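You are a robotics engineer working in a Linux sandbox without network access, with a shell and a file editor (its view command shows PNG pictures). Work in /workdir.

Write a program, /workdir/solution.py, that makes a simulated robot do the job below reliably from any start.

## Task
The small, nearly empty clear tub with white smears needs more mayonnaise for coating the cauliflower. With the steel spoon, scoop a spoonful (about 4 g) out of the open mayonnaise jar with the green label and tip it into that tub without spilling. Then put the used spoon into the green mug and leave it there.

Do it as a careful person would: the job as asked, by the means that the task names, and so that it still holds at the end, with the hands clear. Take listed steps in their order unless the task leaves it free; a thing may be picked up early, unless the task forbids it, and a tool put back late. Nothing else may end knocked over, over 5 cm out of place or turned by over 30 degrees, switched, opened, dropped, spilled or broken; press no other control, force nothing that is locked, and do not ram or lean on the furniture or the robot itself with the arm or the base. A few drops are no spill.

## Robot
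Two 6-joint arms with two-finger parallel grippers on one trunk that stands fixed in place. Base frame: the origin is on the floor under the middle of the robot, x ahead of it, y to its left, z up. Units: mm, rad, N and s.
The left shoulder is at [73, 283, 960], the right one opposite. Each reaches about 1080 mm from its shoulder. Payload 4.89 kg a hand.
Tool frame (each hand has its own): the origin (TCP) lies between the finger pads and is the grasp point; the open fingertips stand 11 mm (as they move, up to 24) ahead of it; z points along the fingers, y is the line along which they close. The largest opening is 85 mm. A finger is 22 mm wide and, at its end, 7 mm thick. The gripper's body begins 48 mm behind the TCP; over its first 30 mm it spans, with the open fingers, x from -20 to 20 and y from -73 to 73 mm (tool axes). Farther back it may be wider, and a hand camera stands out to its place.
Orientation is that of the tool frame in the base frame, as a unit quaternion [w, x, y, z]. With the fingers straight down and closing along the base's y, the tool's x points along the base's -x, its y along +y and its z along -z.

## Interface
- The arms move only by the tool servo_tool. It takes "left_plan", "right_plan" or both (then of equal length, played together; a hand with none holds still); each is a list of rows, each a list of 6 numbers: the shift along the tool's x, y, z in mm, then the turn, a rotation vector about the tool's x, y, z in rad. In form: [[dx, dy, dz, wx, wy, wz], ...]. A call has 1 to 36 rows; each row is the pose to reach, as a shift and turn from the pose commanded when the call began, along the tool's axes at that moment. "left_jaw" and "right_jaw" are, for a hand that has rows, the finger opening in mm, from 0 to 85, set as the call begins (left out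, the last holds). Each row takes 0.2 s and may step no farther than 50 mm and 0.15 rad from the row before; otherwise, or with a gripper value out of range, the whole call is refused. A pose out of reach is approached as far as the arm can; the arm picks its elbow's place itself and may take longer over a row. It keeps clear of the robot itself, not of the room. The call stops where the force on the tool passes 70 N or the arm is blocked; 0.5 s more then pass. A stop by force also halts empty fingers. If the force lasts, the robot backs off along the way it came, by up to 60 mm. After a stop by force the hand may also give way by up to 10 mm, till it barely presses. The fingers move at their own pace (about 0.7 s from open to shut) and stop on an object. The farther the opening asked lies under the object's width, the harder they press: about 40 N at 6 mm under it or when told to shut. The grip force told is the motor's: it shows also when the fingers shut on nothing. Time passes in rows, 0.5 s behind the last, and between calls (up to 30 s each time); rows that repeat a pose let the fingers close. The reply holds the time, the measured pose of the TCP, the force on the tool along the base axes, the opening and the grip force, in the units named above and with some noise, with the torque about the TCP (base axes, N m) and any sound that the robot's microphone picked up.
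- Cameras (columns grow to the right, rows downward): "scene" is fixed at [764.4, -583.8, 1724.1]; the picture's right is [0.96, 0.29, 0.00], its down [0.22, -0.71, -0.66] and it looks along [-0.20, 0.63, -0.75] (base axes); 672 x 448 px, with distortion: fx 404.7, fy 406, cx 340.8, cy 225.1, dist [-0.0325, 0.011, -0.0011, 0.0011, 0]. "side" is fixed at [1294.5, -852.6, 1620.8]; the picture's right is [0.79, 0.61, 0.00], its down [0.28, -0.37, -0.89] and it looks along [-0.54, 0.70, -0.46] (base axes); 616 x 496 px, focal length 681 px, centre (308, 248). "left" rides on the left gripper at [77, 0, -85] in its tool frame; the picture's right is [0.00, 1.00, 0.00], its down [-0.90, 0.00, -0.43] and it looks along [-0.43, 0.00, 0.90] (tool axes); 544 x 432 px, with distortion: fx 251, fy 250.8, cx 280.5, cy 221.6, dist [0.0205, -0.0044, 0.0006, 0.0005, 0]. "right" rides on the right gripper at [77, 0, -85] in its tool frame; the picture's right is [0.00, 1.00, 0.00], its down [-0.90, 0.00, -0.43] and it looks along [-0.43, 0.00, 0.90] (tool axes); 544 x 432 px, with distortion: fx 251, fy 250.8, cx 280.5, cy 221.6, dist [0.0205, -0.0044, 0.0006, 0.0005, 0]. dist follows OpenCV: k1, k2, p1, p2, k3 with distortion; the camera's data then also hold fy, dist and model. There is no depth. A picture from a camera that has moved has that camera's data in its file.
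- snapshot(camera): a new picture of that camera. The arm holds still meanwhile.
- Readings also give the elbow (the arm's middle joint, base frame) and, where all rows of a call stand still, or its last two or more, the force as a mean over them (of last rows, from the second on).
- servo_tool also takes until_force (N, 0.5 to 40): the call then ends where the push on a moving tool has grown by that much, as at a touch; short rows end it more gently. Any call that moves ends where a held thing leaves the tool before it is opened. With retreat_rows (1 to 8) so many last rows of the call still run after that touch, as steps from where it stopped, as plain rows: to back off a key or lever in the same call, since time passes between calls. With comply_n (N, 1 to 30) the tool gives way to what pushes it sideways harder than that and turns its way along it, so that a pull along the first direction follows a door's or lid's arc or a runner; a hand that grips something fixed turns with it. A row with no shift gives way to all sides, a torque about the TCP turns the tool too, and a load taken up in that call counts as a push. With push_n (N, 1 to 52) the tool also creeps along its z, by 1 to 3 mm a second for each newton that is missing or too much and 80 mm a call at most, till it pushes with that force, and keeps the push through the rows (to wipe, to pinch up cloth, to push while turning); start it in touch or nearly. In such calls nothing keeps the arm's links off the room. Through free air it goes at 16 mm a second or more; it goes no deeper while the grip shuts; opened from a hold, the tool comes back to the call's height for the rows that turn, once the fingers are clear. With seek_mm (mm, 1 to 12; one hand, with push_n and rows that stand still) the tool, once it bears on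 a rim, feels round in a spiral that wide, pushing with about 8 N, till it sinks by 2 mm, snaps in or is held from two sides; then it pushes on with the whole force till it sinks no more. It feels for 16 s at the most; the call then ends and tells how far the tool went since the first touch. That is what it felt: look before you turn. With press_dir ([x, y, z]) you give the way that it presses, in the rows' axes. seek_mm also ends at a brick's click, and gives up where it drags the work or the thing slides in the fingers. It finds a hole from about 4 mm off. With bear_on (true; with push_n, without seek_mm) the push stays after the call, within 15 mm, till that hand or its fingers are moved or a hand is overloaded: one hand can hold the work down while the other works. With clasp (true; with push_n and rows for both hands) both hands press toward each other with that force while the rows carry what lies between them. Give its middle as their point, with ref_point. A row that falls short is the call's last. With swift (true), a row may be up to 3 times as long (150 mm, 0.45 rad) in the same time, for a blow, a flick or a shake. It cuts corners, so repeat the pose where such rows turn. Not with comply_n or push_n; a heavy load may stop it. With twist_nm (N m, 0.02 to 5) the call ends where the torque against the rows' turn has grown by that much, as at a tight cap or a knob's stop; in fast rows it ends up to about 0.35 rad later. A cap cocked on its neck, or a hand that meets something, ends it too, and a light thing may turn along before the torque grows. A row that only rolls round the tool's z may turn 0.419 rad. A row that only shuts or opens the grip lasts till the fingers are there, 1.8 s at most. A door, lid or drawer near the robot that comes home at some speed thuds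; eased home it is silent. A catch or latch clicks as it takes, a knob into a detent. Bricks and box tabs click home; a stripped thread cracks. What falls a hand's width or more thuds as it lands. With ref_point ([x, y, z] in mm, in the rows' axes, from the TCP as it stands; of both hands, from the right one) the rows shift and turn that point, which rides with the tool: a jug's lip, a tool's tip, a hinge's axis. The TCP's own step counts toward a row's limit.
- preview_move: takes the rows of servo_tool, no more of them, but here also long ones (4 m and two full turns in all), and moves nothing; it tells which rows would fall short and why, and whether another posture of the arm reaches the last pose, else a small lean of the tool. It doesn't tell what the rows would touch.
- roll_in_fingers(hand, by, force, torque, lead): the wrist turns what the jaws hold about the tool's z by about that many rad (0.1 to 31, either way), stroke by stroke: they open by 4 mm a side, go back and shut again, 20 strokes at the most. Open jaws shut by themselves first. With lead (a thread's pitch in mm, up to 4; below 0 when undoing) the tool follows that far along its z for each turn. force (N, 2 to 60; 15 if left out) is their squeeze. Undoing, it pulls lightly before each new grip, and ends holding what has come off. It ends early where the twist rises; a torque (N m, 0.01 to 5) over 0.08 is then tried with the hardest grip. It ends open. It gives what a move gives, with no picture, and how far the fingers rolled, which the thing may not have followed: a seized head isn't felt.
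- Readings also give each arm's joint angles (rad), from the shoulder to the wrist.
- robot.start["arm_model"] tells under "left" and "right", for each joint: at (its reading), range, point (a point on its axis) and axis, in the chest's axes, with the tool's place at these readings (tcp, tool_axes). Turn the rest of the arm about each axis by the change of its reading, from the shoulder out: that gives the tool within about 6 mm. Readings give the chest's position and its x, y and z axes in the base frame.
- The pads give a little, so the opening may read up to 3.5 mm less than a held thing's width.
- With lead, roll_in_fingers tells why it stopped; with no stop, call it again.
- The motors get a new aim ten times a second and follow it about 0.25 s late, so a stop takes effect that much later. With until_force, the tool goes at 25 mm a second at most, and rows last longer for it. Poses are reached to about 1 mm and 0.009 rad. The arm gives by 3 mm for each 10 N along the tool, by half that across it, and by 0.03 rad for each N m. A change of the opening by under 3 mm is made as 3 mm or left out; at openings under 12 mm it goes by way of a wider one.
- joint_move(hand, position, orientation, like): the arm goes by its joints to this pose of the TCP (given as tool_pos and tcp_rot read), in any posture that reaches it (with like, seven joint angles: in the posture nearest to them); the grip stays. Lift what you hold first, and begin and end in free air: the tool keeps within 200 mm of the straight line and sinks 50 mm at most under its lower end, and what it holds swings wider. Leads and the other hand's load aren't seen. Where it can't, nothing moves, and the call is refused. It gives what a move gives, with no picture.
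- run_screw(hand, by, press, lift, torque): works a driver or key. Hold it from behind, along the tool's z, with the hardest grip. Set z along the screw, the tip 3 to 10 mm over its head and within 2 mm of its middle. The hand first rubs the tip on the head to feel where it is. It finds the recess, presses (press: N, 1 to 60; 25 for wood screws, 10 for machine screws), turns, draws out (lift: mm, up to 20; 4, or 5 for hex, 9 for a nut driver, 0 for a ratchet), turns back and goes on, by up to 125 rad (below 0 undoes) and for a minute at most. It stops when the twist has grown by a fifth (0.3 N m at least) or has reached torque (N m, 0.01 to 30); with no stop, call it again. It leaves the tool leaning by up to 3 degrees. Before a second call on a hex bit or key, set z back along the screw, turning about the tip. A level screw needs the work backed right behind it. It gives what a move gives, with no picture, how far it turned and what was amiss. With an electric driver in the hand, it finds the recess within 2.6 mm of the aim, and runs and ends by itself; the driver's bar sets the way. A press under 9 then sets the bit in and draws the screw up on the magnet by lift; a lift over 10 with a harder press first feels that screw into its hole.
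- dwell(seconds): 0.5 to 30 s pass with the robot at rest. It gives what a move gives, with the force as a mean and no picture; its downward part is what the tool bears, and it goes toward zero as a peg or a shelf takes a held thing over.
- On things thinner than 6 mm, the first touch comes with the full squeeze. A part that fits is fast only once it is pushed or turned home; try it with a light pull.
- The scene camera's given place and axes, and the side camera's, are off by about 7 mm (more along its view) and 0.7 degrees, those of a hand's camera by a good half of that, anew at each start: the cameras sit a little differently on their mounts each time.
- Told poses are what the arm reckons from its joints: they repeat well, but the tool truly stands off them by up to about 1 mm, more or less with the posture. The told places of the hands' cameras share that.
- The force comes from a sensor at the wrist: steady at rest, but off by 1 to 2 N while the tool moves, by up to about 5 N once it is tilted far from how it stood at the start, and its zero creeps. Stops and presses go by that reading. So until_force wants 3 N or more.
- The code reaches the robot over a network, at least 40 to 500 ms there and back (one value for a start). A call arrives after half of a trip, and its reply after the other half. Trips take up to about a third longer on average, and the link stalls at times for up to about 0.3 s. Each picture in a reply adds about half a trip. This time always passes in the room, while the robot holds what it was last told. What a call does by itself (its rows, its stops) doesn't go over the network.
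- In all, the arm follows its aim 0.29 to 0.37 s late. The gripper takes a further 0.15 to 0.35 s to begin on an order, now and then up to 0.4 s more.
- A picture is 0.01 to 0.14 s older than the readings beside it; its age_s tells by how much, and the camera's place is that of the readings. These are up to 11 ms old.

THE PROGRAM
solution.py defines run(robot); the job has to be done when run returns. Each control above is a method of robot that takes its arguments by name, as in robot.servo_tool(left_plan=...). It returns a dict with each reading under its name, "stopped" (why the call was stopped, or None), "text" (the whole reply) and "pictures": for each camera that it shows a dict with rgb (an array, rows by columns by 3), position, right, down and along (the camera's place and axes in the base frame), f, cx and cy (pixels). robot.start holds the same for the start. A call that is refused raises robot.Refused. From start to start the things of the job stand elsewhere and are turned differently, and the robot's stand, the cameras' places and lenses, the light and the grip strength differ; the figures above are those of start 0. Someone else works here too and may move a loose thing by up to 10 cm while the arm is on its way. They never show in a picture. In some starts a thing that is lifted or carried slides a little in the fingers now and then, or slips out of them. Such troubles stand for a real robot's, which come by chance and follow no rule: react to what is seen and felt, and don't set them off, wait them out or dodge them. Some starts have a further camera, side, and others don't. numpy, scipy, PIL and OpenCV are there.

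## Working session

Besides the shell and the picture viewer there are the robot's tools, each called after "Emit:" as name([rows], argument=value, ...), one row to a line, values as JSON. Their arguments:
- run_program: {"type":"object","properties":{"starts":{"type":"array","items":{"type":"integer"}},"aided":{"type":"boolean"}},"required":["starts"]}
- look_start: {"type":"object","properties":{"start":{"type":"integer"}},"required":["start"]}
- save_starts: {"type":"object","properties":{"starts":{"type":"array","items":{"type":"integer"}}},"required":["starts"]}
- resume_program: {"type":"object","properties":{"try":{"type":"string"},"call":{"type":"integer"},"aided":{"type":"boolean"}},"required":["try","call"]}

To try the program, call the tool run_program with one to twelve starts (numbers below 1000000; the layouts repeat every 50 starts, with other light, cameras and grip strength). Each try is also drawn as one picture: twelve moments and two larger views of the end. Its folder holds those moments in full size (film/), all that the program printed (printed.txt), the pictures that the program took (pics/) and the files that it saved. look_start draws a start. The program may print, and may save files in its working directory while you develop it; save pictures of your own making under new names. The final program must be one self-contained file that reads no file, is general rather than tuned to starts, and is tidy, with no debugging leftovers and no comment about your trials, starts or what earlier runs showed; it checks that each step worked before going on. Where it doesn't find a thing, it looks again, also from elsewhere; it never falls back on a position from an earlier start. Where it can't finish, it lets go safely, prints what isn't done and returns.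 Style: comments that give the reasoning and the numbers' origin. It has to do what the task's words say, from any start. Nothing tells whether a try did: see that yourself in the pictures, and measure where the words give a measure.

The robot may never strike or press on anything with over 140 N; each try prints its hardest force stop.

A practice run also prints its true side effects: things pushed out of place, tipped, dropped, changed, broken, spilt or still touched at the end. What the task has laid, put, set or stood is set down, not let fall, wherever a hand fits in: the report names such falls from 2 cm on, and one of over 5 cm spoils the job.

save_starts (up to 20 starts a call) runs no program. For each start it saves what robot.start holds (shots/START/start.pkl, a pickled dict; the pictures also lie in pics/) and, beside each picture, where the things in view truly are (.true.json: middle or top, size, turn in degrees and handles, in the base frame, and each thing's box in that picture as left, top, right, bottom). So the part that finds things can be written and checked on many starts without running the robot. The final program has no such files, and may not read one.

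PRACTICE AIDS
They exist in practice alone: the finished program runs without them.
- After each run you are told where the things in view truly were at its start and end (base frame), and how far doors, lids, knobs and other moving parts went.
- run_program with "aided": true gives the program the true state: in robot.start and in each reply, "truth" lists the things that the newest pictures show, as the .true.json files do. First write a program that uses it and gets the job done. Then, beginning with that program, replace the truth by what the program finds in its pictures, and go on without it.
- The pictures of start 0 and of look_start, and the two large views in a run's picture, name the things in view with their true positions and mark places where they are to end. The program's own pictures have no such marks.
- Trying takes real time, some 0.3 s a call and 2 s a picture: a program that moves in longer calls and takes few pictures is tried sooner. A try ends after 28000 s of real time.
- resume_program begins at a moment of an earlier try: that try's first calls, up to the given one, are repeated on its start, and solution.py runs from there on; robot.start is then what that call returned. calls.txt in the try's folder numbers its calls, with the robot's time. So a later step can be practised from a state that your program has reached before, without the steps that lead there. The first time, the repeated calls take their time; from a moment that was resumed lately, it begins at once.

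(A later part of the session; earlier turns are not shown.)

```bash
cd /workdir; sed -n 1,420p solution.py
```

```text
"""Scoop a spoonful of mayonnaise from the jar into the tub, then stand the spoon in the mug.

The hands' cameras map the worktop and find the things by their outlines. The spoon lies flat,
where fingers from above can only pinch its edges, so the left hand picks it up and offers it to
the right, which takes the handle in line with its fingers. The left camera then watches the bowl:
it weighs the dollop by its size, and checks that it reaches the tub and leaves the spoon there.

Lengths are in mm; poses are 4 x 4 matrices in the base frame. The things' shapes are measured ones.
"""
import contextlib
import itertools

import cv2
import numpy as np
from scipy import fft, ndimage, optimize
from scipy.spatial.transform import Rotation

rad = np.radians
X, Y, UP = np.eye(3)

# Heights over the floor, in mm: the worktop, and the rims of the things that stand on it.
COUNTER = 900.0
JAR_RIM, TUB_RIM, MUG_RIM = 1026.0, 940.0, 995.0
# Radius and top of an upright cylinder round each thing; the mug's includes its handle.
KEEP_OUT = {"jar": (42.0, JAR_RIM), "tub": (84.0, TUB_RIM), "mug": (78.0, MUG_RIM)}


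class Trouble(Exception):
    """A step cannot be carried out."""


class SpoonLost(Trouble):
    """The spoon has left the fingers."""


# --------------------------------------------------------------------------- poses

def unit(v):
    return v / np.linalg.norm(v, axis=-1, keepdims=True)


def level(heading):
    """The horizontal unit vector with this heading."""
    return np.array([np.cos(heading), np.sin(heading), 0.0])


def pose(position=(0, 0, 0), yaw=0.0, pitch=0.0, roll=0.0):
    """A 4 x 4 pose; a positive pitch takes its x axis down."""
    T = np.eye(4)
    T[:3, :3] = Rotation.from_euler("ZYX", [yaw, pitch, roll]).as_matrix()
    T[:3, 3] = position
    return T


def axes_pose(position, x, z):
    T = np.eye(4)
    T[:3] = np.column_stack([x, np.cross(z, x), z, position])
    return T


def inv(T):
    return np.linalg.inv(T)


def apply(T, points):
    return np.asarray(points, float) @ T[:3, :3].T + T[:3, 3]


def shifted(T, shift):
    """The pose moved along the base axes."""
    return pose(shift) @ T


def between(A, B, t, pivot=(0, 0, 0)):
    """The pose part way from A to B, with the pivot (tool axes) on a straight line."""
    turn = Rotation.from_matrix(A[:3, :3].T @ B[:3, :3]).as_rotvec()
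    T = np.eye(4)
    T[:3, :3] = A[:3, :3] @ Rotation.from_rotvec(t * turn).as_matrix()
    T[:3, 3] = (1 - t) * apply(A, pivot) + t * apply(B, pivot) - T[:3, :3] @ pivot
    return T


def row_to(A, B):
    """B as a row of servo_tool for a call that begins at A."""
    D = inv(A) @ B
    return np.r_[D[:3, 3], Rotation.from_matrix(D[:3, :3]).as_rotvec()]


def hand_down(position, heading, lean=0.0):
    """Fingers down, the camera's side toward the heading; a lean swings the fingers that way."""
    return pose(position, heading, -lean, np.pi)


def heading_of(T):
    return np.arctan2(T[1, 0], T[0, 0])


def distance(A, B):
    return np.linalg.norm(A[:3, 3] - B[:3, 3])


def placed(T, balls):
    """Balls (x, y, z, radius) that ride with a pose, in the base frame."""
    return np.c_[apply(T, balls[:, :3]), balls[:, 3]]


def gap(a, b):
    """The least distance between two sets of balls."""
    return (np.linalg.norm(a[:, None, :3] - b[None, :, :3], axis=2) - a[:, None, 3] - b[None, :, 3]).min()


# The hand's camera in tool axes, from the robot's data.
CAMERA_AT = np.array([77.0, 0.0, -85.0])
CAMERA_ALONG = np.array([-0.4316, 0.0, 0.9021])
CAMERA_TILT = rad(25.6)


def looking_at(target, away, heading, slant):
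    """The hand pose whose camera sees the target along a heading, slanted from straight down."""
    T = hand_down((0, 0, 0), heading + np.pi, CAMERA_TILT - slant)
    return shifted(T, target - apply(T, CAMERA_AT + away * CAMERA_ALONG))


# --------------------------------------------------------------------------- arms

# Link lengths and joint ranges as robot.start["arm_model"] gives them.
UPPER_ARM, FOREARM, WRIST_ASIDE, WRIST_LINK, WRIST_TO_TCP = 425.0, 392.0, 134.0, 100.0, 242.0
ROLL_LIMIT = 3.03
FINGERTIP = 24.0    # how far the nearly shut fingers stand ahead of the TCP
# The gripper as balls (x, y, z, radius) in tool axes, with the fingers about 30 mm apart.
HAND_BALLS = np.array(
    [[0, s * y, z, r] for s in (-1, 1) for y, z, r in
     ((20, 12, 12), (22, -6, 12), (32, -26, 18), (42, -48, 20), (50, -70, 21))]
    + [[0, 0, -z, r] for z, r in ((85, 40), (120, 42), (160, 46), (200, 52), (260, 56))]
    + [[82, 0, -100, 24], [55, 0, -115, 18], [-42, 0, -104, 28]], float)


class Arm:
    """One arm in its elbow-up posture, the one that servo_tool keeps."""

    def __init__(self, robot, side):
        self.robot, self.side = robot, side
        self.mirror = 1 if side == "right" else -1
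        self.base = np.add(robot.start["chest position"], robot.start["arm_model"][side]["point"][0])
        self.holding = False
        self.read(robot.start)

    def read(self, reply):
        w, x, y, z = reply[self.side + "_tcp_rot"]
        self.pose = pose(reply[self.side + "_tool_pos"])
        self.pose[:3, :3] = Rotation.from_quat([x, y, z, w]).as_matrix()
        self.opening = reply[self.side + "_opening"]

    def heading_to(self, point):
        return np.arctan2(point[1] - self.base[1], point[0] - self.base[0])

    def wrist(self, T):
        """The wrist's centre, the axis of shoulder and elbow, and the way of the wrist's link."""
        centre = T[:3, 3] - WRIST_TO_TCP * T[:3, 2]
        aside = self.mirror * WRIST_ASIDE / max(np.hypot(*(centre - self.base)[:2]), WRIST_ASIDE)
        across = level(self.heading_to(centre) - np.arcsin(aside) + np.pi / 2)
        return centre, across, unit(np.cross(T[:3, 2], across))

    def roll(self, T):
        """The last joint's angle at this pose, about the tool's z."""
        link = self.wrist(T)[2]
        return np.arctan2(link @ T[:3, 1], -link @ T[:3, 0])

    def balls(self, T, strict=True):
        """The arm at this pose as balls (x, y, z, radius); if strict, None where it is out of reach."""
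        centre, across, link = self.wrist(T)
        aside = self.mirror * WRIST_ASIDE * across
        corner = centre - WRIST_LINK * link
        span = corner - aside - self.base
        length = np.linalg.norm(span)
        # Stay off the stretched elbow, the wrist's singular pose and the last joint's ends.
        if strict and not (230 < length < UPPER_ARM + FOREARM - 8 and abs(T[:3, 2] @ across) < 0.95
                           and abs(self.roll(T)) < ROLL_LIMIT):
            return None
        along = (length ** 2 + UPPER_ARM ** 2 - FOREARM ** 2) / (2 * length)
        elbow = (self.base + along * span / length
                 + np.sqrt(max(0, UPPER_ARM ** 2 - along ** 2)) * np.cross(span / length, across))
        # The radii are some 25 mm over the housings' own, for their corners and caps.
        links = ((self.base + aside, elbow + aside, 8, 75), (elbow + aside, elbow, 3, 80),
                 (elbow, corner - aside, 9, 72), (corner - aside, corner, 5, 62), (corner - 10 * link, centre, 4, 58))
        return np.vstack([np.c_[np.linspace(a, b, n), np.full(n, r)] for a, b, n, r in links]
                         + [placed(T, HAND_BALLS)])

    def line(self, start, goal, pivot=(0, 0, 0)):
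        """A function of 0..1 along the straight way between two poses.

        Where the shortest turn would run the last joint into its end, the hand rolls the
        long way round.
        """
        rolls = [self.roll(between(start, goal, t, pivot)) for t in np.linspace(0, 1, 13)]
        if np.abs(rolls).max() < ROLL_LIMIT and np.abs(np.diff(rolls)).max() < np.pi:
            return lambda t: between(start, goal, t, pivot)
        first, last = start @ pose(yaw=-rolls[0]), goal @ pose(yaw=-rolls[-1])

        def unwinding(t):
            T = between(first, last, t)
            return T @ pose(yaw=(1 - t) * rolls[0] + t * rolls[-1] - self.roll(T))
        return unwinding

    def move(self, *goals, step=40.0, pivot=(0, 0, 0), **options):
        """Go through the poses, step mm a row at most. Gives why the move was stopped, or None."""
        poses, start = [], self.pose
        for goal in goals:
            way = self.line(start, goal, pivot)
            marks = [way(t) for t in np.linspace(0, 1, 9)]
            parts = np.array([row_to(a, b) for a, b in zip(marks, marks[1:])])
            # A turn of 1 rad counts like 330 mm, as in the limits of a row.
            size = 8 * max(np.linalg.norm(parts[:, :3], axis=1).max(),
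                           min(330, 5.5 * step + 110) * np.linalg.norm(parts[:, 3:], axis=1).max())
            count = max(1, int(np.ceil(size / step)))
            poses += [way(k / count) for k in range(1, count + 1)]
            start = goal
        poses.append(start)    # a row at rest, so that the next picture is of a still hand
        for k in range(0, len(poses), 36):
            stopped = self.play([row_to(self.pose, T).tolist() for T in poses[k:k + 36]], **options)
            if stopped:
                return stopped
        return None

    def play(self, rows, jaw=None, **options):
        options[self.side + "_plan"] = rows
        if jaw is not None:
            options[self.side + "_jaw"] = float(jaw)
        reply = self.robot.servo_tool(**options)
        self.read(reply)
        # The handle is 2 mm thick at the least; empty fingers read 0.
        if self.holding and (self.opening < 0.6 or "left the tool" in (reply["stopped"] or "")):
            self.holding = False
            raise SpoonLost("the spoon slipped out of the %s hand" % self.side)
        return reply["stopped"]

    def go(self, *goals, **options):
        """A move through free air: any stop is a fault."""
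        stopped = self.move(*goals, **options)
        if stopped:
            raise Trouble(stopped)

    def set_jaw(self, opening):
        self.play([[0.0] * 6] * 5, jaw=opening)


# --------------------------------------------------------------------------- the spoon

# The spoon's own axes: the origin is on the worktop under its middle as it lies bowl up,
# x runs to the tip. Along x: the height of its edge and half its width.
SPOON_X = [-94.5, -93.5, -90, -80, -70, -60, -50, -40, -30, -20, -10, 0, 10, 20, 27, 32, 35,
           40, 45, 50, 55, 60, 65, 70, 75, 80, 85, 90, 93, 94, 94.5]
SPOON_Z = [2, 1.9, 1.6, 1, 1.3, 2.3, 3.6, 5.5, 7.6, 9.8, 12, 13.8, 15.5, 16.6, 16.5, 15, 14.3,
           13.7, 13.2, 13, 13, 13, 13, 13, 13, 13, 13, 13, 13, 13, 13]
SPOON_HALF = [0, 2.5, 4.6, 5.4, 5.4, 5.3, 5, 4.5, 4, 3.5, 3, 2.6, 2.4, 2.5, 3.1, 4.3, 7,
              12.6, 15.9, 18.1, 19.3, 19.8, 19.6, 18.8, 17.5, 15.6, 13, 9.2, 6.3, 4.5, 0]
BOWL = np.array([63.0, 0.0, 13.0])   # the middle of the bowl's rim
TIP = np.array([94.5, 0.0, 13.0])
DOLLOP = np.array([80.5, 0.0, 12.0])    # a scooped dollop lies toward the tip
BOWL_HALF_LENGTH, BOWL_DEPTH = 31.5, 13.0


def spoon_point(x, across):
    """Points of the spoon's surface; across runs from -1 to 1 over its width."""
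    hollow = np.clip(1 - ((x - BOWL[0]) / BOWL_HALF_LENGTH) ** 2, 0, 1) * (1 - across ** 2)
    return np.stack(np.broadcast_arrays(
        x, across * np.interp(x, SPOON_X, SPOON_HALF),
        np.interp(x, SPOON_X, SPOON_Z) - BOWL_DEPTH * hollow ** 0.75), axis=-1)


SPOON_BODY = spoon_point(np.linspace(-94.5, 94.5, 96)[:, None], np.linspace(-1, 1, 7)).reshape(-1, 3)
SPOON_BALLS = np.array([[x, 0, 8, 10] for x in range(-85, 40, 20)] + [[50, 0, 12, 19], [76, 0, 12, 19]], float)


def spoon_with(point, place, heading, pitch, roll=0.0):
    """The spoon's pose that has one of its points at a place."""
    return pose(place, heading, pitch, roll) @ pose(np.negative(point))


def centring_offset(pitch, height):
    """How far ahead of the jar's axis the bowl must be for the spoon to stay farthest from the glass."""
    body = apply(spoon_with(BOWL, (0, 0, min(height, -5)), 0, pitch), SPOON_BODY)
    body = body[body[:, 2] < 3]
    offsets = np.arange(-15, 20, 0.25)
    return offsets[np.hypot(body[:, 0] + offsets[:, None], body[:, 1]).max(axis=1).argmin()]


NECK = spoon_point(16.0, 0.0)    # the first hand pinches here, where the spoon arches off the worktop and balances
HOLD_X = -70.0    # the second hand's pads cover the flat end of the handle


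def hold_pose(x=HOLD_X, y=0.0, turn=0.0):
    """The spoon in the hand that works it: in line with the fingers, the pads on the handle's faces.

    The pads then carry the load by shape, and leave only the TCP's place on the handle and a turn
    between them open. They lie along the piece of handle that they cover, bent by 1.5 degrees.
    """
    xs = np.clip(np.linspace(x - 13.5, x + FINGERTIP, 20), -93, 0)
    zs = np.interp(xs, SPOON_X, SPOON_Z)
    slope = (zs[-1] - zs[0]) / (xs[-1] - xs[0])
    flat = zs - slope * (xs - x)
    return inv(pose((x, y, (flat.max() + flat.min()) / 2), pitch=-slope - rad(1.5))
               @ pose(yaw=turn) @ axes_pose((0, 0, 0), -Y, X))


# --------------------------------------------------------------------------- pictures

STEP = 1.5    # mm between the points of a map: about a pixel of the survey's pictures


def blur(image, sigma):
    return cv2.GaussianBlur(image, (0, 0), sigma)


def grid(x_range, y_range, step=STEP):
    """Points of the worktop's plane, x down the rows and y along them."""
    x, y = np.meshgrid(np.arange(*x_range, step), np.arange(*y_range, step), indexing="ij")
    return np.dstack([x, y, np.full(x.shape, COUNTER)])


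def edge_field(colour, sigma=0.0):
    """The edges of an image as complex numbers: twice the angle of their run, and a size of 0 to 1."""
    across, down = (cv2.Sobel(colour, -1, dx, 1 - dx, scale=1 / 8) for dx in (1, 0))
    field = -(across ** 2 - down ** 2 + 2j * across * down).mean(axis=2)
    size = np.sqrt(np.abs(field)) + 1e-6
    # Steps of the granite's own strength, 4 % a pixel, count half; glints count little more.
    field /= size * (size + 0.04)
    field = np.dstack([field.real, field.imag]).astype(np.float32)
    return blur(field, sigma) if sigma else field


class View:
    """A picture of a hand's camera, and the means to lay the room over it."""

    def __init__(self, picture, arm, mount):
        self.side, self.hand, self.opening = arm.side, arm.pose, arm.opening
        self.told = axes_pose(picture["position"], unit(np.array(picture["right"])), unit(np.array(picture["along"])))
        self.pose = self.told @ mount
        self.focal = np.array([picture["f"], picture.get("fy", picture["f"])])
        self.centre = np.array([picture["cx"], picture["cy"]])
        self.dist = picture.get("dist", np.zeros(5))
        # On a log scale an edge is as strong in shade as in light; 20 keeps the grain of black down.
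        self.colour = np.log(np.asarray(picture["rgb"], np.float32) + 20)
        self.grey = self.colour.mean(axis=2)
        self.edges = edge_field(self.colour)
        self.screen = None    # the pose of another hand, which hides what lies in and beyond its fingers

    def project(self, points):
        local = (points - self.pose[:3, 3]) @ self.pose[:3, :3]
        x, y = np.moveaxis(np.clip(local[..., :2] / np.maximum(local[..., 2:], 1), -2, 2), -1, 0)
        k1, k2, p1, p2, k3 = self.dist
        r = x * x + y * y
        gain = 1 + r * (k1 + r * (k2 + r * k3))
        return self.centre + self.focal * np.stack([x * gain + 2 * p1 * x * y + p2 * (r + 2 * x * x),
                                                    y * gain + 2 * p2 * x * y + p1 * (r + 2 * y * y)], axis=-1)

    def shows(self, points):
        """Which points lie in the picture and not behind fingers or the hand's own palm."""
        pixels = self.project(points)
        shown = ((pixels > 2) & (pixels < np.subtract(self.grey.shape[::-1], 3))).all(axis=-1)
        if self.screen is not None:
            shown &= apply(inv(self.screen), points)[..., 0] < -14
        eye = apply(inv(self.hand), self.pose[:3, 3])
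        ray = apply(inv(self.hand), points) - eye
        for side in (11, -11):   # the two sides of the fingers, which are 22 mm wide
            part = (side - eye[0]) / np.minimum(ray[..., 0], -1e-3)
            hit = eye + ray * part[..., None]
            finger = (hit[..., 2] < FINGERTIP + 2) & (np.abs(hit[..., 1]) > self.opening / 2 - 3)
            shown &= (part > 1) | ~(finger | (hit[..., 2] < -38))
        return shown

    def sample(self, image, points):
        """An image of this view at a 2-D array of points."""
        return cv2.remap(image, self.project(points).astype(np.float32), None, cv2.INTER_LINEAR,
                         borderMode=cv2.BORDER_REPLICATE)

    def speckle(self, points):
        """The fine texture at a grid of points, zero where they don't show."""
        flat = self.sample(self.grey, points)
        return (blur(flat, 0.8) - blur(flat, 3)) * self.shows(points)


def calibrate(views, area):
    """How each camera truly sits on its hand, as a correction of its told pose.

    The granite's speckle is the target. Laid on the worktop's plane, a patch of it has to fall
    on the same place from every view; the corrections are those that bring that about.
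    """
    half, search = 14, 9
    flats = [view.speckle(area) for view in views]
    whole = [ndimage.minimum_filter(flat != 0, 2 * (half + search) + 1, mode="constant") for flat in flats]
    matches = []
    for a, b in itertools.combinations(range(len(views)), 2):
        found = []
        for i, j in np.argwhere((whole[a] & whole[b])[::half, ::half]) * half:
            reach = half + search
            fit = cv2.matchTemplate(flats[b][i - reach:i + reach + 1, j - reach:j + reach + 1],
                                    flats[a][i - half:i + half + 1, j - half:j + half + 1], cv2.TM_CCOEFF_NORMED)
            _, best, _, (col, row) = cv2.minMaxLoc(fit)
            # Speckle gives one sharp peak; an edge gives a ridge.
            if best > 0.55 and 0 < min(row, col) and max(row, col) < 2 * search and (fit > best - 0.25).sum() < 14:
                peak = [k - search + (lo - hi) / (2 * (lo + hi - 2 * best)) for k, lo, hi in
                        ((row, fit[row - 1, col], fit[row + 1, col]), (col, fit[row, col - 1], fit[row, col + 1]))]
                found.append([area[i, j], area[i, j] + STEP * np.r_[peak, 0]])
        if found:
            found = np.array(found)
            matches.append([(views[k], apply(inv(views[k].pose), found[:, n])) for n, k in enumerate((a, b))])

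    def mounts(v):
        # The unknowns count in the mounts' usual errors: 3 mm and 0.006 rad.
        return {side: pose(3 * w[:3], *0.006 * w[3:]) for side, w in (("left", v[:6]), ("right", v[6:]))}

    def on_worktop(view, rays, mount):
        camera = view.told @ mount[view.side]
        rays = rays @ camera[:3, :3].T
        return camera[:2, 3] + rays[:, :2] * (COUNTER - camera[2, 3]) / rays[:, 2:]

    def misfit(v):
        mount = mounts(v)
        return np.concatenate([(on_worktop(*a, mount) - on_worktop(*b, mount)).ravel() for a, b in matches] + [v / 2])
```

Emit:
run_program(starts=[201,208,215,222,229,236])

```text
start 201: the program ran to its end; ended at 378 s after 128 calls; force stops 0; side effects: none; picture: runs/039_start201/film.png
truly, at the start (base frame, mm): spoon middle [750.0, 533.0, 909.0], turned 27.0 degrees; vegan mayonnaise jar middle [679.0, 182.0, 963.0], turned -55.0 degrees; mayonnaise tub middle [716.0, -35.0, 920.0], turned 88.0 degrees; mug middle [661.0, -267.0, 947.0], turned 150.0 degrees
truly, at the end (base frame, mm): spoon middle [644.0, -283.0, 988.0], turned 11.0 degrees; vegan mayonnaise jar middle [679.0, 182.0, 963.0], turned -55.0 degrees; mayonnaise tub middle [716.0, -35.0, 920.0], turned 88.0 degrees; mug middle [661.0, -267.0, 947.0], turned 150.0 degrees
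truly, parts that move: kitchen scale tare button slides from 0 (shut) to 2 (open) mm: -0 at the start, -0 to -0 on the way, -0 at the end; top left drawer unit drawer slides from 0 (shut) to 475 (open) mm: 0 at the start, 0 to 0 on the way, 0 at the end; cooker oven dial turns from 0 (shut) to 260 (open) degrees: 0 at the start, 0 to 0 on the way, 0 at the end; second left drawer unit drawer slides from 0 (shut) to 475 (open) mm: 0 at the start, 0 to 0 on the way, 0 at the end; third left drawer unit drawer slides from 0 (shut) to 475 (open) mm: 0 at the start, 0 to 0 on the way, 0 at the end

start 208: the program ran to its end; ended at 230 s after 99 calls; force stops 0; side effects: none; picture: runs/039_start208/film.png
truly, at the start (base frame, mm): spoon middle [655.0, 346.0, 909.0], turned 138.0 degrees; vegan mayonnaise jar middle [704.0, 59.0, 963.0], turned 159.0 degrees; mayonnaise tub middle [689.0, -163.0, 920.0], turned 167.0 degrees; mug middle [656.0, -364.0, 947.0], turned -177.0 degrees
truly, at the end (base frame, mm): spoon middle [647.0, -366.0, 982.0], turned 6.0 degrees; vegan mayonnaise jar middle [704.0, 59.0, 963.0], turned 159.0 degrees; mayonnaise tub middle [689.0, -163.0, 920.0], turned 167.0 degrees; mug middle [656.0, -364.0, 947.0], turned -177.0 degrees
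truly, parts that move: kitchen scale tare button slides from 0 (shut) to 2 (open) mm: -0 at the start, -0 to -0 on the way, -0 at the end; top left drawer unit drawer slides from 0 (shut) to 475 (open) mm: 0 at the start, 0 to 0 on the way, 0 at the end; second left drawer unit drawer slides from 0 (shut) to 475 (open) mm: 0 at the start, 0 to 0 on the way, 0 at the end; cooker oven dial turns from 0 (shut) to 260 (open) degrees: 0 at the start, 0 to 0 on the way, 0 at the end
Taking the spoon again: the spoon is not where it was.

start 215: the program ran to its end; ended at 212 s after 86 calls; force stops 0; side effects: none; picture: runs/039_start215/film.png
truly, at the start (base frame, mm): spoon middle [788.0, 276.0, 909.0], turned 125.0 degrees; vegan mayonnaise jar middle [799.0, 65.0, 963.0], turned 156.0 degrees; mayonnaise tub middle [713.0, -137.0, 920.0], turned 82.0 degrees; mug middle [703.0, -327.0, 947.0], turned 15.0 degrees
truly, at the end (base frame, mm): spoon middle [653.0, -338.0, 988.0], turned 8.0 degrees; vegan mayonnaise jar middle [799.0, 65.0, 963.0], turned 156.0 degrees; mayonnaise tub middle [713.0, -137.0, 920.0], turned 82.0 degrees; mug middle [703.0, -327.0, 947.0], turned 15.0 degrees
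truly, parts that move: kitchen scale tare button slides from 0 (shut) to 2 (open) mm: -0 at the start, -0 to -0 on the way, -0 at the end; top left drawer unit drawer slides from 0 (shut) to 475 (open) mm: 0 at the start, 0 to 0 on the way, 0 at the end; second left drawer unit drawer slides from 0 (shut) to 475 (open) mm: 0 at the start, 0 to 0 on the way, 0 at the end

start 222: the program ran to its end; ended at 230 s after 86 calls; force stops 0; side effects: none; picture: runs/039_start222/film.png
truly, at the start (base frame, mm): spoon middle [708.0, 292.0, 909.0], turned 8.0 degrees; vegan mayonnaise jar middle [826.0, 114.0, 963.0], turned -29.0 degrees; mayonnaise tub middle [755.0, -86.0, 920.0], turned 144.0 degrees; mug middle [691.0, -363.0, 947.0], turned -54.0 degrees
truly, at the end (base frame, mm): spoon middle [647.0, -351.0, 989.0], turned 10.0 degrees; vegan mayonnaise jar middle [826.0, 114.0, 963.0], turned -29.0 degrees; mayonnaise tub middle [755.0, -86.0, 920.0], turned 144.0 degrees; mug middle [691.0, -363.0, 947.0], turned -54.0 degrees
truly, parts that move: kitchen scale tare button slides from 0 (shut) to 2 (open) mm: -0 at the start, -0 to -0 on the way, -0 at the end; top left drawer unit drawer slides from 0 (shut) to 475 (open) mm: 0 at the start, 0 to 0 on the way, 0 at the end; second left drawer unit drawer slides from 0 (shut) to 475 (open) mm: 0 at the start, 0 to 0 on the way, 0 at the end

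start 229: the program ran to its end; ended at 281 s after 100 calls; force stops 0; side effects: none; picture: runs/039_start229/film.png
truly, at the start (base frame, mm): spoon middle [664.0, 381.0, 909.0], turned -105.0 degrees; vegan mayonnaise jar middle [809.0, 133.0, 963.0], turned -166.0 degrees; mayonnaise tub middle [723.0, -79.0, 920.0], turned -6.0 degrees; mug middle [770.0, -312.0, 947.0], turned -175.0 degrees
truly, at the end (base frame, mm): spoon middle [755.0, -315.0, 988.0], turned 7.0 degrees; vegan mayonnaise jar middle [809.0, 133.0, 963.0], turned -166.0 degrees; mayonnaise tub middle [723.0, -79.0, 920.0], turned -6.0 degrees; mug middle [770.0, -312.0, 947.0], turned -175.0 degrees
truly, parts that move: kitchen scale tare button slides from 0 (shut) to 2 (open) mm: -0 at the start, -0 to -0 on the way, -0 at the end; top left drawer unit drawer slides from 0 (shut) to 475 (open) mm: 0 at the start, 0 to 0 on the way, 0 at the end; second left drawer unit drawer slides from 0 (shut) to 475 (open) mm: 0 at the start, 0 to 0 on the way, 0 at the end; cooker oven dial turns from 0 (shut) to 260 (open) degrees: 0 at the start, 0 to 0 on the way, 0 at the end

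start 236: the program ran to its end; ended at 219 s after 87 calls; force stops 0; side effects: none; picture: runs/039_start236/film.png
truly, at the start (base frame, mm): spoon middle [740.0, 332.0, 909.0], turned -49.0 degrees; vegan mayonnaise jar middle [728.0, 95.0, 963.0], turned 103.0 degrees; mayonnaise tub middle [736.0, -61.0, 920.0], turned 170.0 degrees; mug middle [808.0, -409.0, 947.0], turned -90.0 degrees
truly, at the end (base frame, mm): spoon middle [776.0, -391.0, 987.0], turned 1.0 degrees; vegan mayonnaise jar middle [728.0, 95.0, 963.0], turned 103.0 degrees; mayonnaise tub middle [736.0, -61.0, 920.0], turned 170.0 degrees; mug middle [808.0, -409.0, 947.0], turned -90.0 degrees
truly, parts that move: kitchen scale tare button slides from 0 (shut) to 2 (open) mm: -0 at the start, -0 to -0 on the way, -0 at the end; top left drawer unit drawer slides from 0 (shut) to 475 (open) mm: 0 at the start, 0 to 0 on the way, 0 at the end
```

```bash
cd /workdir; sed -n 420,900p solution.py
```

```text
        return np.concatenate([(on_worktop(*a, mount) - on_worktop(*b, mount)).ravel() for a, b in matches] + [v / 2])

    v = np.zeros(12)
    for scale in (3.0, 0.5):
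        v = optimize.least_squares(misfit, v, loss="cauchy", f_scale=scale).x
    return mounts(v)


def level_edges(views, plane):
    """The mean of the views' edge fields on a level grid."""
    edges, shown = np.zeros(plane.shape[:2] + (2,), np.float32), 0.5
    for view in views:
        mask = view.shows(plane)
        if mask.any():
            edges += edge_field(view.sample(view.colour, plane), 1) * mask[..., None]
            shown += mask
    return edges @ (1, 1j) / shown


def disc(diameter, step=STEP):
    return cv2.getStructuringElement(cv2.MORPH_ELLIPSE, (int(diameter / step) | 1,) * 2)


def bare_worktop(views, area):
    """Which points of a grid are bare granite: two views agree on the speckle there, and no edge runs by."""
    # Limiting the contrast keeps one strong edge from passing for speckle.
    flats = [np.tanh(view.speckle(area) / 0.03) for view in views]
    powers = [blur(flat * flat, 3) + 0.08 for flat in flats]
    best = np.zeros(area.shape[:2], np.float32)
    for a, b in itertools.combinations(range(len(views)), 2):
        best = np.maximum(best, blur(flats[a] * flats[b], 3) / np.sqrt(powers[a] * powers[b]))
    lines = np.abs(ndimage.gaussian_filter(level_edges(views, area), 2))
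    bare = np.uint8((blur(best, 1.5) > 0.6) & (lines < 0.36))
    patches, count = ndimage.label(cv2.morphologyEx(bare, cv2.MORPH_OPEN, disc(25)))
    if not count:
        raise Trouble("the worktop is not in view")
    sizes = np.bincount(patches.ravel())
    return np.uint8((patches > 0) & (sizes[patches] > 0.15 * sizes[1:].max()))


# --------------------------------------------------------------------------- outlines

def curve(points):
    """A line of points as short pieces: their middles, and points 1 mm along from these."""
    middles = (points[1:] + points[:-1]) / 2
    return np.stack([middles, middles + unit(np.diff(points, axis=0))], axis=1)


def ring(radius, height, squareness=2.0, count=48):
    """A level circle, or with more squareness a rounded square."""
    turn = np.linspace(0, 2 * np.pi, count + 1)
    reach = radius / (np.abs(np.cos(turn)) ** squareness + np.abs(np.sin(turn)) ** squareness) ** (1 / squareness)
    return curve(np.c_[reach * np.cos(turn), reach * np.sin(turn), np.full(count + 1, height - COUNTER)])


def spoon_outline(first=-94.5):
    """The spoon's edge from a place along it to the tip."""
    # The ends have short pieces, and so more say: they alone fix the place along the spoon.
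    x = np.r_[-94.5, -94.2, -93.8, -93, -92, np.arange(-90, 33, 3.5), np.arange(34, 93, 2.0), 93, 94, 94.25, 94.5]
    return np.vstack([curve(spoon_point(x[x >= first], side)) for side in (-1.0, 1.0)])


def agreement(views, outline, poses, blurring=0.0):
    """For each pose and piece of an outline, how well an edge runs along it in the views that show it."""
    pieces = np.einsum("kij,nmj->knmi", poses[:, :3, :3], outline) + poses[:, None, None, :3, 3]
    middle = pieces[len(pieces) // 2, :, 0]
    total, weight = 0.0, 1e-6
    for view in views:
        shown = view.shows(middle)
        if shown.any():
            pixels = view.project(pieces).astype(np.float32)
            dx, dy = np.moveaxis(unit(pixels[:, :, 1] - pixels[:, :, 0] + 1e-6), -1, 0)
            sigma = blurring * view.focal[0] / np.linalg.norm(middle.mean(axis=0) - view.pose[:3, 3])
            edges = cv2.remap(blur(view.edges, max(sigma, 0.5)), pixels[:, :, 0].copy(), None, cv2.INTER_LINEAR)
            along = edges[..., 0] * (dx ** 2 - dy ** 2) + edges[..., 1] * 2 * dx * dy
            total, weight = total + along * shown, weight + shown.sum()
    return total / weight + np.zeros(pieces.shape[:2])


def fit(views, outline, guess, spread, pivot=(0, 0, 0)):
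    """The pose near a guess that lays an outline best on the edges of the views, and its score.

    spread is the doubt about the guess: mm along its axes and degrees about them, through the pivot.
    Clouds of poses are scored, each drawn round the best of the one before.
    """
    random = np.random.default_rng(0)
    spread = np.multiply(spread, [1, 1, 1, rad(1), rad(1), rad(1)])
    lever = np.r_[1, 1, 1, np.abs(outline[:, 0] - pivot).max(axis=0)[[1, 0, 0]]]
    cloud = random.normal(size=(900, 6))

    def poses(cloud):
        T = np.tile(np.eye(4), (len(cloud), 1, 1))
        T[:, :3, :3] = Rotation.from_rotvec(cloud[:, 3:] * spread[3:]).as_matrix()
        T[:, :3, 3] = cloud[:, :3] * spread[:3]
        return guess @ pose(pivot) @ T @ pose(np.negative(pivot))
    for _ in range(10):
        cloud[len(cloud) // 2] = cloud.mean(axis=0)
        coarseness = (cloud.std(axis=0) * spread * lever)[[0, 1, 5]].mean()
        scores = agreement(views, outline, poses(cloud), min(coarseness / 3, 2)).sum(axis=1)
        # A slight pull toward the guess settles what the pictures leave open.
        best = cloud[np.argsort(0.002 * (cloud ** 2).sum(axis=1) - scores)[:30]]
        cloud = random.multivariate_normal(best.mean(axis=0), 1.5 * np.cov(best.T), 250)
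    found = poses(best.mean(axis=0, keepdims=True))
    return found[0], agreement(views, outline, found).sum()


def best_fit(views, outline, guesses, spread, pivot=(0, 0, 0)):
    return max((fit(views, outline, guess, spread, pivot) for guess in guesses), key=lambda found: found[1])


def search(views, outline, area, turns, count, within=1.0):
    """The likeliest poses of an outline that stands anywhere on a grid of the worktop.

    Each view is laid on a level plane at the height of the outline's parts, where sliding the
    outline about is a correlation. Edges count only within a mask, if one is given.
    """
    size = [fft.next_fast_len(n + int(100 / STEP)) for n in area.shape[:2]]
    heights = np.round(outline[:, 0, 2] / 6)
    layers = []
    for height in np.unique(heights):
        pieces = outline[heights == height]
        edges = level_edges(views, area + pieces[:, 0, 2].mean() * UP)
        layers.append((pieces, fft.fft2(np.complex64(edges * within), size)))
    best, best_turn = np.full(area.shape[:2], -np.inf), np.zeros(area.shape[:2])
    for turn in turns:
        spectrum = 0
        for pieces, edges in layers:
            pieces = apply(pose(yaw=turn), pieces)
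            kernel = np.zeros(size, np.complex64)
            np.add.at(kernel, tuple(np.round(pieces[:, 0, :2] / STEP).astype(int).T),
                      ((pieces[:, 1] - pieces[:, 0]) @ (1j, 1, 0)) ** 2)
            spectrum += edges * fft.fft2(kernel).conj()
        score = fft.ifft2(spectrum).real[:area.shape[0], :area.shape[1]]
        best_turn[score > best] = turn
        best = np.maximum(best, score)
    poses = []
    for _ in range(count):
        at = np.unravel_index(best.argmax(), best.shape)
        poses.append(pose(area[at], best_turn[at]))
        best[np.linalg.norm(area - area[at], axis=2) < 25] = -np.inf
    return poses


# --------------------------------------------------------------------------- the things

# The circles that show from above: on the jar the shoulder, the cream disc in the neck and two
# lines of the lip; both edges of the tub's flange; both edges of the mug's white rim.
RIMS = {"jar": np.vstack([ring(41.0, 990), ring(28.8, 1006.5), ring(33.0, 1015), ring(31.0, 1025)]),
        "tub": np.vstack([ring(75.2, 938, 2.8), ring(67.0, 938, 2.8)]),
        "mug": np.vstack([ring(39.0, 994), ring(36.0, 994)])}
# An outline in its place scores 0.4 to 0.7 (the mug's the most), one on bare granite under 0.2.
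LEAST_SCORE = {"jar": 0.3, "tub": 0.33, "mug": 0.42, "spoon": 0.3}
SPOON_OUTLINE = spoon_outline()


def has_its_colour(views, name, place):
    """The mug's wall is green and the jar's mouth lighter than the granite; the tub is clear."""
    if name == "tub":
        return True
    for view in views:
        toward = unit((view.pose[:3, 3] - place) * (1, 1, 0))
        point = place + (38 * toward + 60 * UP if name == "mug" else 105 * UP)
        if view.shows(point[None])[0]:
            red, green, blue = view.sample(blur(view.colour, 2), point[None, None])[0, 0]
            if green > max(red, blue) + 0.15 if name == "mug" else red > np.median(view.grey) + 0.2:
                return True
    return False


def fit_rim(views, name, guess):
    """The pose of the jar, the tub or the mug near a guess, and its score."""
    return fit(views, RIMS[name], guess, (3, 3, 0, 0, 0, 4 * (name == "tub")))


def fit_lying_spoon(views, guess):
    """The spoon's pose if the views show it on the worktop near the guess, else None."""
    found, _ = fit(views, SPOON_OUTLINE, pose(np.r_[guess[:2, 3], COUNTER], heading_of(guess)), (3, 3, 0, 0, 0, 2))
    # Its round bowl lets it rest rolled by some 14 degrees to either side.
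    rolled = [found @ pose((0, 0, 9), roll=roll) @ pose((0, 0, -9)) for roll in rad([-14, 0, 14])]
    found, score = best_fit(views, SPOON_OUTLINE, rolled, (1.5, 1.5, 1, 2, 0.4, 1), pivot=(0, 0, 9))
    return found if score > LEAST_SCORE["spoon"] else None


def fit_pinched_spoon(views, guess):
    """The same for the spoon pinched by its neck, about which it may have swung and rolled."""
    def best_turned(spoon, axis, angles):
        guesses = [spoon @ pose(NECK, **{axis: angle}) @ pose(-NECK) for angle in rad(angles)]
        return best_fit(views, SPOON_OUTLINE, guesses, (3, 1.5, 3, 4, 5, 1.5), NECK)
    found, score = best_turned(guess, "pitch", [0, -12, 12, 24, -24])
    rolled, rolled_score = best_turned(found, "roll", [-30, -18, 18, 30])
    # The pads resist a roll, and it changes the outline little: it has to fit plainly better.
    if rolled_score > score + 0.03:
        found = rolled
    found, score = fit(views, SPOON_OUTLINE, found, (1.5, 1, 1.5, 2, 1.5, 1), NECK)
    return found if score > LEAST_SCORE["spoon"] else None


class Room:
    """What is known of the worktop: where it is free, and what stands on it."""

    def __init__(self):
        self.area = grid((460, 1060), (-640, 760))    # what lies before the robot within the arms' reach
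        self.things = {}
        self.least = dict(LEAST_SCORE)
        # Till the survey is in, the whole area counts as worktop.
        self.edge, self.back = self.area[0, 0, 0], self.area[-1, 0, 0]
        self.free = np.ones(self.area.shape[:2], bool)
        self.to_clutter = np.full(self.free.shape, np.inf)

    def map_worktop(self, views):
        bare = bare_worktop(views, self.area)
        x = self.area[:, 0, 0]
        wide = x[bare[:, np.abs(self.area[0, :, 1]) < 450].mean(axis=1) > 0.4]
        if len(wide) * STEP < 100:
            raise Trouble("the worktop is not in view")
        self.edge, self.back = wide.min(), wide.max()
        # Closing the gaps adds what the things hide; the board stands out 25 mm from the rest behind.
        self.free = (ndimage.binary_fill_holes(cv2.morphologyEx(bare, cv2.MORPH_CLOSE, disc(90)))
                     | ((x > self.edge) & (x < self.back - 30))[:, None])
        self.to_clutter = STEP * ndimage.distance_transform_edt(self.free | (x < self.back - 60)[:, None])

    def place(self, name):
        return self.things[name][:3, 3]

    def window(self, around):
        """The part of the maps that holds a thing moved by up to 100 mm from a place; all, for None."""
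        if around is None:
            return np.s_[:, :]
        i, j = (around - self.area[0, 0])[:2] / STEP
        return tuple(slice(max(0, int(k - 220 / STEP)), int(k + 220 / STEP)) for k in (i, j))

    def missed(self, name):
        """A soft or washed-out camera lowers every score, so the look after a failed one asks for less."""
        self.least[name] = max(0.8 * self.least[name], 0.65 * LEAST_SCORE[name])

    def find(self, views, name, around=None):
        """Look for the jar, the tub or the mug on the free strip, and note where it stands."""
        area = self.area[self.window(around)]
        strip = (area[..., 0] > self.edge - 40) & (area[..., 0] < self.back + 10)
        for guess in search(views, RIMS[name], area, rad(np.arange(0, 90, 10)) if name == "tub" else [0.0], 3, strip):
            if all(np.linalg.norm(guess[:3, 3] - self.place(other)) > 50 for other in self.things if other != name):
                found, score = fit_rim(views, name, guess)
                if score > self.least[name] and has_its_colour(views, name, found[:3, 3]):
                    self.things[name] = found
                    return True
        self.missed(name)
        return False

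    def find_spoon(self, views, around=None):
        """The pose of the lying spoon, or None."""
        window = self.window(around)
        # A straight border matches the handle, but not the pieces of the bowl that run aslant.
        aslant = SPOON_OUTLINE[np.abs(SPOON_OUTLINE[:, 1, 1] - SPOON_OUTLINE[:, 0, 1]) > 0.4]
        for guess in search(views, SPOON_OUTLINE, self.area[window], rad(np.arange(0, 360, 4)), 4, self.free[window]):
            found = fit_lying_spoon(views, guess)
            if found is not None and agreement(views, aslant, found[None]).sum() > 0.15:
                return found
        return None

    def clutter_distance(self, points):
        """How far points are from the things at the back of the worktop, seen from above."""
        cells = np.clip((points[:, :2] - self.area[0, 0, :2]) / STEP, 0, np.subtract(self.free.shape, 1))
        return self.to_clutter[tuple(cells.astype(int).T)]

    def gap(self, balls, low=False):
        """How far balls stay from everything in the room; for a low hand, from the three things alone."""
        x, z = balls[:, 0], balls[:, 2]
        beyond = [(np.hypot(*(balls[:, :2] - self.place(name)[:2]).T) - KEEP_OUT[name][0], z - KEEP_OUT[name][1])
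                  for name in self.things]
        if not low:
            # The worktop, the low things at its back, and the bottles and the tripod behind those.
            beyond += [(self.edge - x, z - COUNTER), (self.clutter_distance(balls), z - COUNTER - 60),
                       (self.back + 110 - x, z - COUNTER - 450)]
        return min((np.hypot(*np.maximum(aside_and_above, 0)) - balls[:, 3]).min() for aside_and_above in beyond)


# --------------------------------------------------------------------------- the dollop

def light_disc(image, middles, radii):
    """Among discs in an image, the one most plainly lighter than what is round it: its radius, and a score up to 1."""
    slopes = np.dstack([cv2.Sobel(blur(image, 1.2), -1, dx, 1 - dx, scale=1 / 8) for dx in (1, 0)])
    turn = np.linspace(0, 2 * np.pi, 40, endpoint=False)
    out = np.c_[np.cos(turn), np.sin(turn)]

    def score(radius):
        rims = np.float32(middles[:, None] + out * radius)
        inward = -(cv2.remap(slopes, rims, None, cv2.INTER_LINEAR) * out).sum(axis=2)
        # Any clear step counts alike, so that a glint cannot outweigh a whole faint edge.
        return (inward / (np.abs(inward) + 0.01)).mean(axis=1).max()
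    return max(((radius, score(radius)) for radius in radii), key=lambda found: found[1])


def grams_on(view, spoon):
    """The weight of the dollop in the spoon's bowl, from its outline; 0 for none or a very small one."""
    step = 0.4
    # The dollop is a flattened ball. In axes stretched like it, it is round from every side.
    stretched = spoon @ pose(DOLLOP) @ np.diag([1.1, 1, 0.6, 1])
    toward = unit(apply(inv(stretched), view.pose[:3, 3]))
    facing = stretched @ axes_pose((0, 0, 0), unit(np.cross(Y, toward)), toward)
    points = grid((-24, 24), (-24, 24), step) - COUNTER * UP
    middles = (grid((-4, 4), (-2.8, 3), step)[..., 1::-1].reshape(-1, 2) + 24) / step
    # Glints on the wet steel are a few mm wide: whatever is light and under 9 mm is taken out.
    image = cv2.morphologyEx(view.sample(view.grey, apply(facing, points)), cv2.MORPH_OPEN, disc(9, step))
    radius, score = light_disc(image, middles, np.arange(8.7, 14, 0.1) / step)
    # A dollop's edge scores about 0.8, reflections in an empty bowl up to 0.55. A dollop of 4 g is 21.7 mm wide.
    return 4.0 * (2 * radius * step / 21.7) ** 3 if score > 0.62 else 0.0


# --------------------------------------------------------------------------- the job

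PICK_JAW, TAKE_JAW = 28.0, 40.0    # openings that leave the neck 11 mm a side, and the handle 18
LET_GO = 40.0               # how far the fingers draw back from the neck to be clear of the spoon
BACK = pose((0, 0, -70))    # the same for the handle's end, which lies deeper between them
CARRY_HEIGHT = 7.0    # a pinch on the neck's edges is a weak hold, so the spoon stays close to the worktop
# Views of the offered spoon: degrees round it from its side to its top, off its line and up; mm away.
FROM_ASIDE = [(0, swing, lift, 215) for swing in (35, 20, 5) for lift in (0, 18)]
FROM_ABOVE = [(rise, swing, 0, 235) for rise in (80, 60, 40) for swing in (15, 0)]
WANTED, TOLERANCE = 4.0, 0.7    # grams
# The scoop as pairs of the spoon's pitch and its bowl's height over the jar's rim, a row each. The
# bowl goes in steeply, as the narrow mouth demands, and flattens on the way up as soon as it can.
HOVER, IN_MOUTH = (56, 25), (56, -12)
DIG = ([(56, -22), (56, -32)] + [(56, -41)] * 8
       + [(pitch, 15 - pitch) for pitch in range(54, 39, -2)] + [(38, -22), (36, -19)])
RISE = [(33, -14), (30, -8), (27, 0), (24, 8), (21, 16)]
GRAMS_PER_MM = 0.8    # what a deeper dig adds
POURING = 80          # a dollop clings up to a pitch of about 60 degrees


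class Job:
    def __init__(self, robot):
        self.robot = robot
        self.left, self.right = Arm(robot, "left"), Arm(robot, "right")
        self.mounts = {"left": np.eye(4), "right": np.eye(4)}
        self.room = Room()
        self.spoon = None    # the spoon's pose when it last lay on the worktop
        self.grip = None     # its pose in the hand that holds it
        self.offered = None  # its pose when it went from hand to hand
        self.loaded = self.served = self.put_away = False

    def look(self, arm):
        return View(self.robot.snapshot(camera=arm.side)["pictures"][arm.side], arm, self.mounts[arm.side])

    def hand_for(self, spoon):
        return spoon @ inv(self.grip)

    # ----------------------------------------------------------------- keeping clear

    def other(self, arm):
        return self.left if arm is self.right else self.right

    def body(self, arm, T):
        """An arm at a pose as balls, with the spoon if it holds it."""
        balls = arm.balls(T, strict=False)
        return np.vstack([balls, placed(T @ self.grip, SPOON_BALLS)]) if arm.holding else balls

    def clearance(self, arm, poses, obstacles=(), low=False):
        """The least gap of an arm at these poses from the room and from further sets of balls."""
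        least = np.inf
        for T in poses:
            balls = arm.balls(T)
            if balls is None:
                return -np.inf
            least = min([least, self.room.gap(balls, low)] + [gap(balls, others) for others in obstacles])
        return least

    @staticmethod
    def rest_pose(arm):
        return hand_down((520, -430 * arm.mirror, 1250), np.pi)

    def route(self, arm, start, goal, other, margin=0.0):
        """The stops of the shortest plain way that clears the room and the other arm's balls, or None."""
        def legs(stops):
            return list(zip([start] + stops, stops))

        def room_on(stops):
            least = np.inf
            for a, b in legs(stops):
                poses = list(map(arm.line(a, b), np.linspace(0, 1, 8 + int(distance(a, b) / 30))[1:]))
                least = min(least, self.clearance(arm, poses, [other]))
                if arm.holding:
                    spoon = np.vstack([placed(T @ self.grip, SPOON_BALLS) for T in poses])
                    least = min(least, self.room.gap(spoon), gap(spoon, other))
            return least

        def ways_out(T):
            """Straight on, up over the things, back along the fingers, or toward the robot."""
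            return ([[]] + [[shifted(T, (z - T[2, 3]) * UP)] for z in (1070, 1120, 1200) if z > T[2, 3] + 20]
                    + [[T @ pose((0, 0, -back))] for back in (50, 120)] + [[shifted(T, -120 * X)]])
        ways = [first + last + [goal] for first in ways_out(start) for last in ways_out(goal)]
        # The way by the rest pose turns the fingers down, which would spill a dollop.
        if not (arm.holding and self.loaded):
            ways += [first + [self.rest_pose(arm)] + last + [goal]
                     for first in ways_out(start)[:3] for last in ways_out(goal)[:3]]
        best = None
        for stops in sorted(ways, key=lambda stops: sum(distance(a, b) + 10 for a, b in legs(stops))):
            found = room_on(stops)
            if found > margin:
                best, margin = stops, found + 2
            if found > 15:
                break
        return best

    def travel(self, arm, goal, **options):
        stops = self.route(arm, arm.pose, goal, self.body(self.other(arm), self.other(arm).pose))
        if stops is None:
            raise Trouble("no clear way for the %s arm" % arm.side)
        arm.go(*stops, **options)

    def rest(self, arm):
        if distance(arm.pose, self.rest_pose(arm)) > 20:
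            self.travel(arm, self.rest_pose(arm))

    def make_way(self, spoons):
        """The left hand draws back as far as it must for the right to take the spoon through these poses."""
        left = self.left
        bodies = [self.body(self.right, self.hand_for(S)) for S in spoons]
        for back in (0, 70, 140):
            T = left.pose @ pose((0, 0, -back))
            if self.clearance(left, [T], bodies) > 25:
                return left.go(T) if back else None
        return self.rest(left)

    def view_of(self, arm, target, away, turn, slant=15):
        """A picture of the target from a clear pose as near to the wished one as can be, or None."""
        other = self.body(self.other(arm), self.other(arm).pose)
        choices = itertools.product((0, -20, 20, -40, 40, -60, 60, -90, 90), (0, 10, -10, 20, 30), (0, 40, 90))
        for more_turn, more_slant, farther in sorted(choices, key=lambda c: abs(c[0]) + 2.5 * abs(c[1]) + c[2]):
            heading = arm.heading_to(target) + rad(turn + more_turn)
            T = looking_at(target, away + farther, heading, rad(slant + more_slant))
            if self.clearance(arm, [T], [other]) > 25:
                self.travel(arm, T, jaw=85)
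                return self.look(arm)
        return None

    def views_of(self, arm, target, away, turns):
        views = [self.view_of(arm, target, away, turn) for turn in turns]
        return [view for view in views if view]

    # ----------------------------------------------------------------- finding things

    def sweep(self, sign):
        """Both hands look along their halves of the worktop, turned a little each time."""
        # 120 mm between pictures from some 350 mm up shows each place several times, from different sides.
        views = []
        self.rest(self.left)
        for arm, stations in ((self.right, (30, -90, -210, -330, -450)), (self.left, (80, 200, 320, 440, 560))):
            for k, y in enumerate(stations):
                far = (k + (sign < 0)) % 2
                turn = np.pi + sign * rad(22) * (-1) ** k * arm.mirror
                self.travel(arm, hand_down((650 + 70 * far, y, 1185 - 25 * far), turn, -rad(12) * far), jaw=85)
                views.append(self.look(arm))
        return views

    def survey(self):
        """Map the worktop and find all four things, from a second set of places if need be."""
        views = []
        for sign in (1, -1):
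            views += self.sweep(sign)
            if self.spoon is None and sign > 0:
                self.mounts = calibrate(views, self.room.area)
                for view in views:
                    view.pose = view.told @ self.mounts[view.side]
                self.room.map_worktop(views)
            missing = [name for name in ("mug", "jar", "tub") if not self.room.find(views, name)]
            spoon = self.room.find_spoon(views)
            if spoon is not None and not missing:
                self.spoon = spoon
                return
        raise Trouble("cannot find the " + " and the ".join(missing or ["spoon"]))

    def find_spoon(self):
        """Look round the spoon's last place, then from higher up, then everywhere."""
        around = np.r_[self.spoon[:2, 3], COUNTER]
        for away, turns in ((240, (-45, 45)), (330, (0, -70, 70))):
            found = self.room.find_spoon(self.views_of(self.left, around, away, turns), around)
            if found is not None:
                self.spoon = found
                return
        self.survey()

    def still_there(self, name):
```

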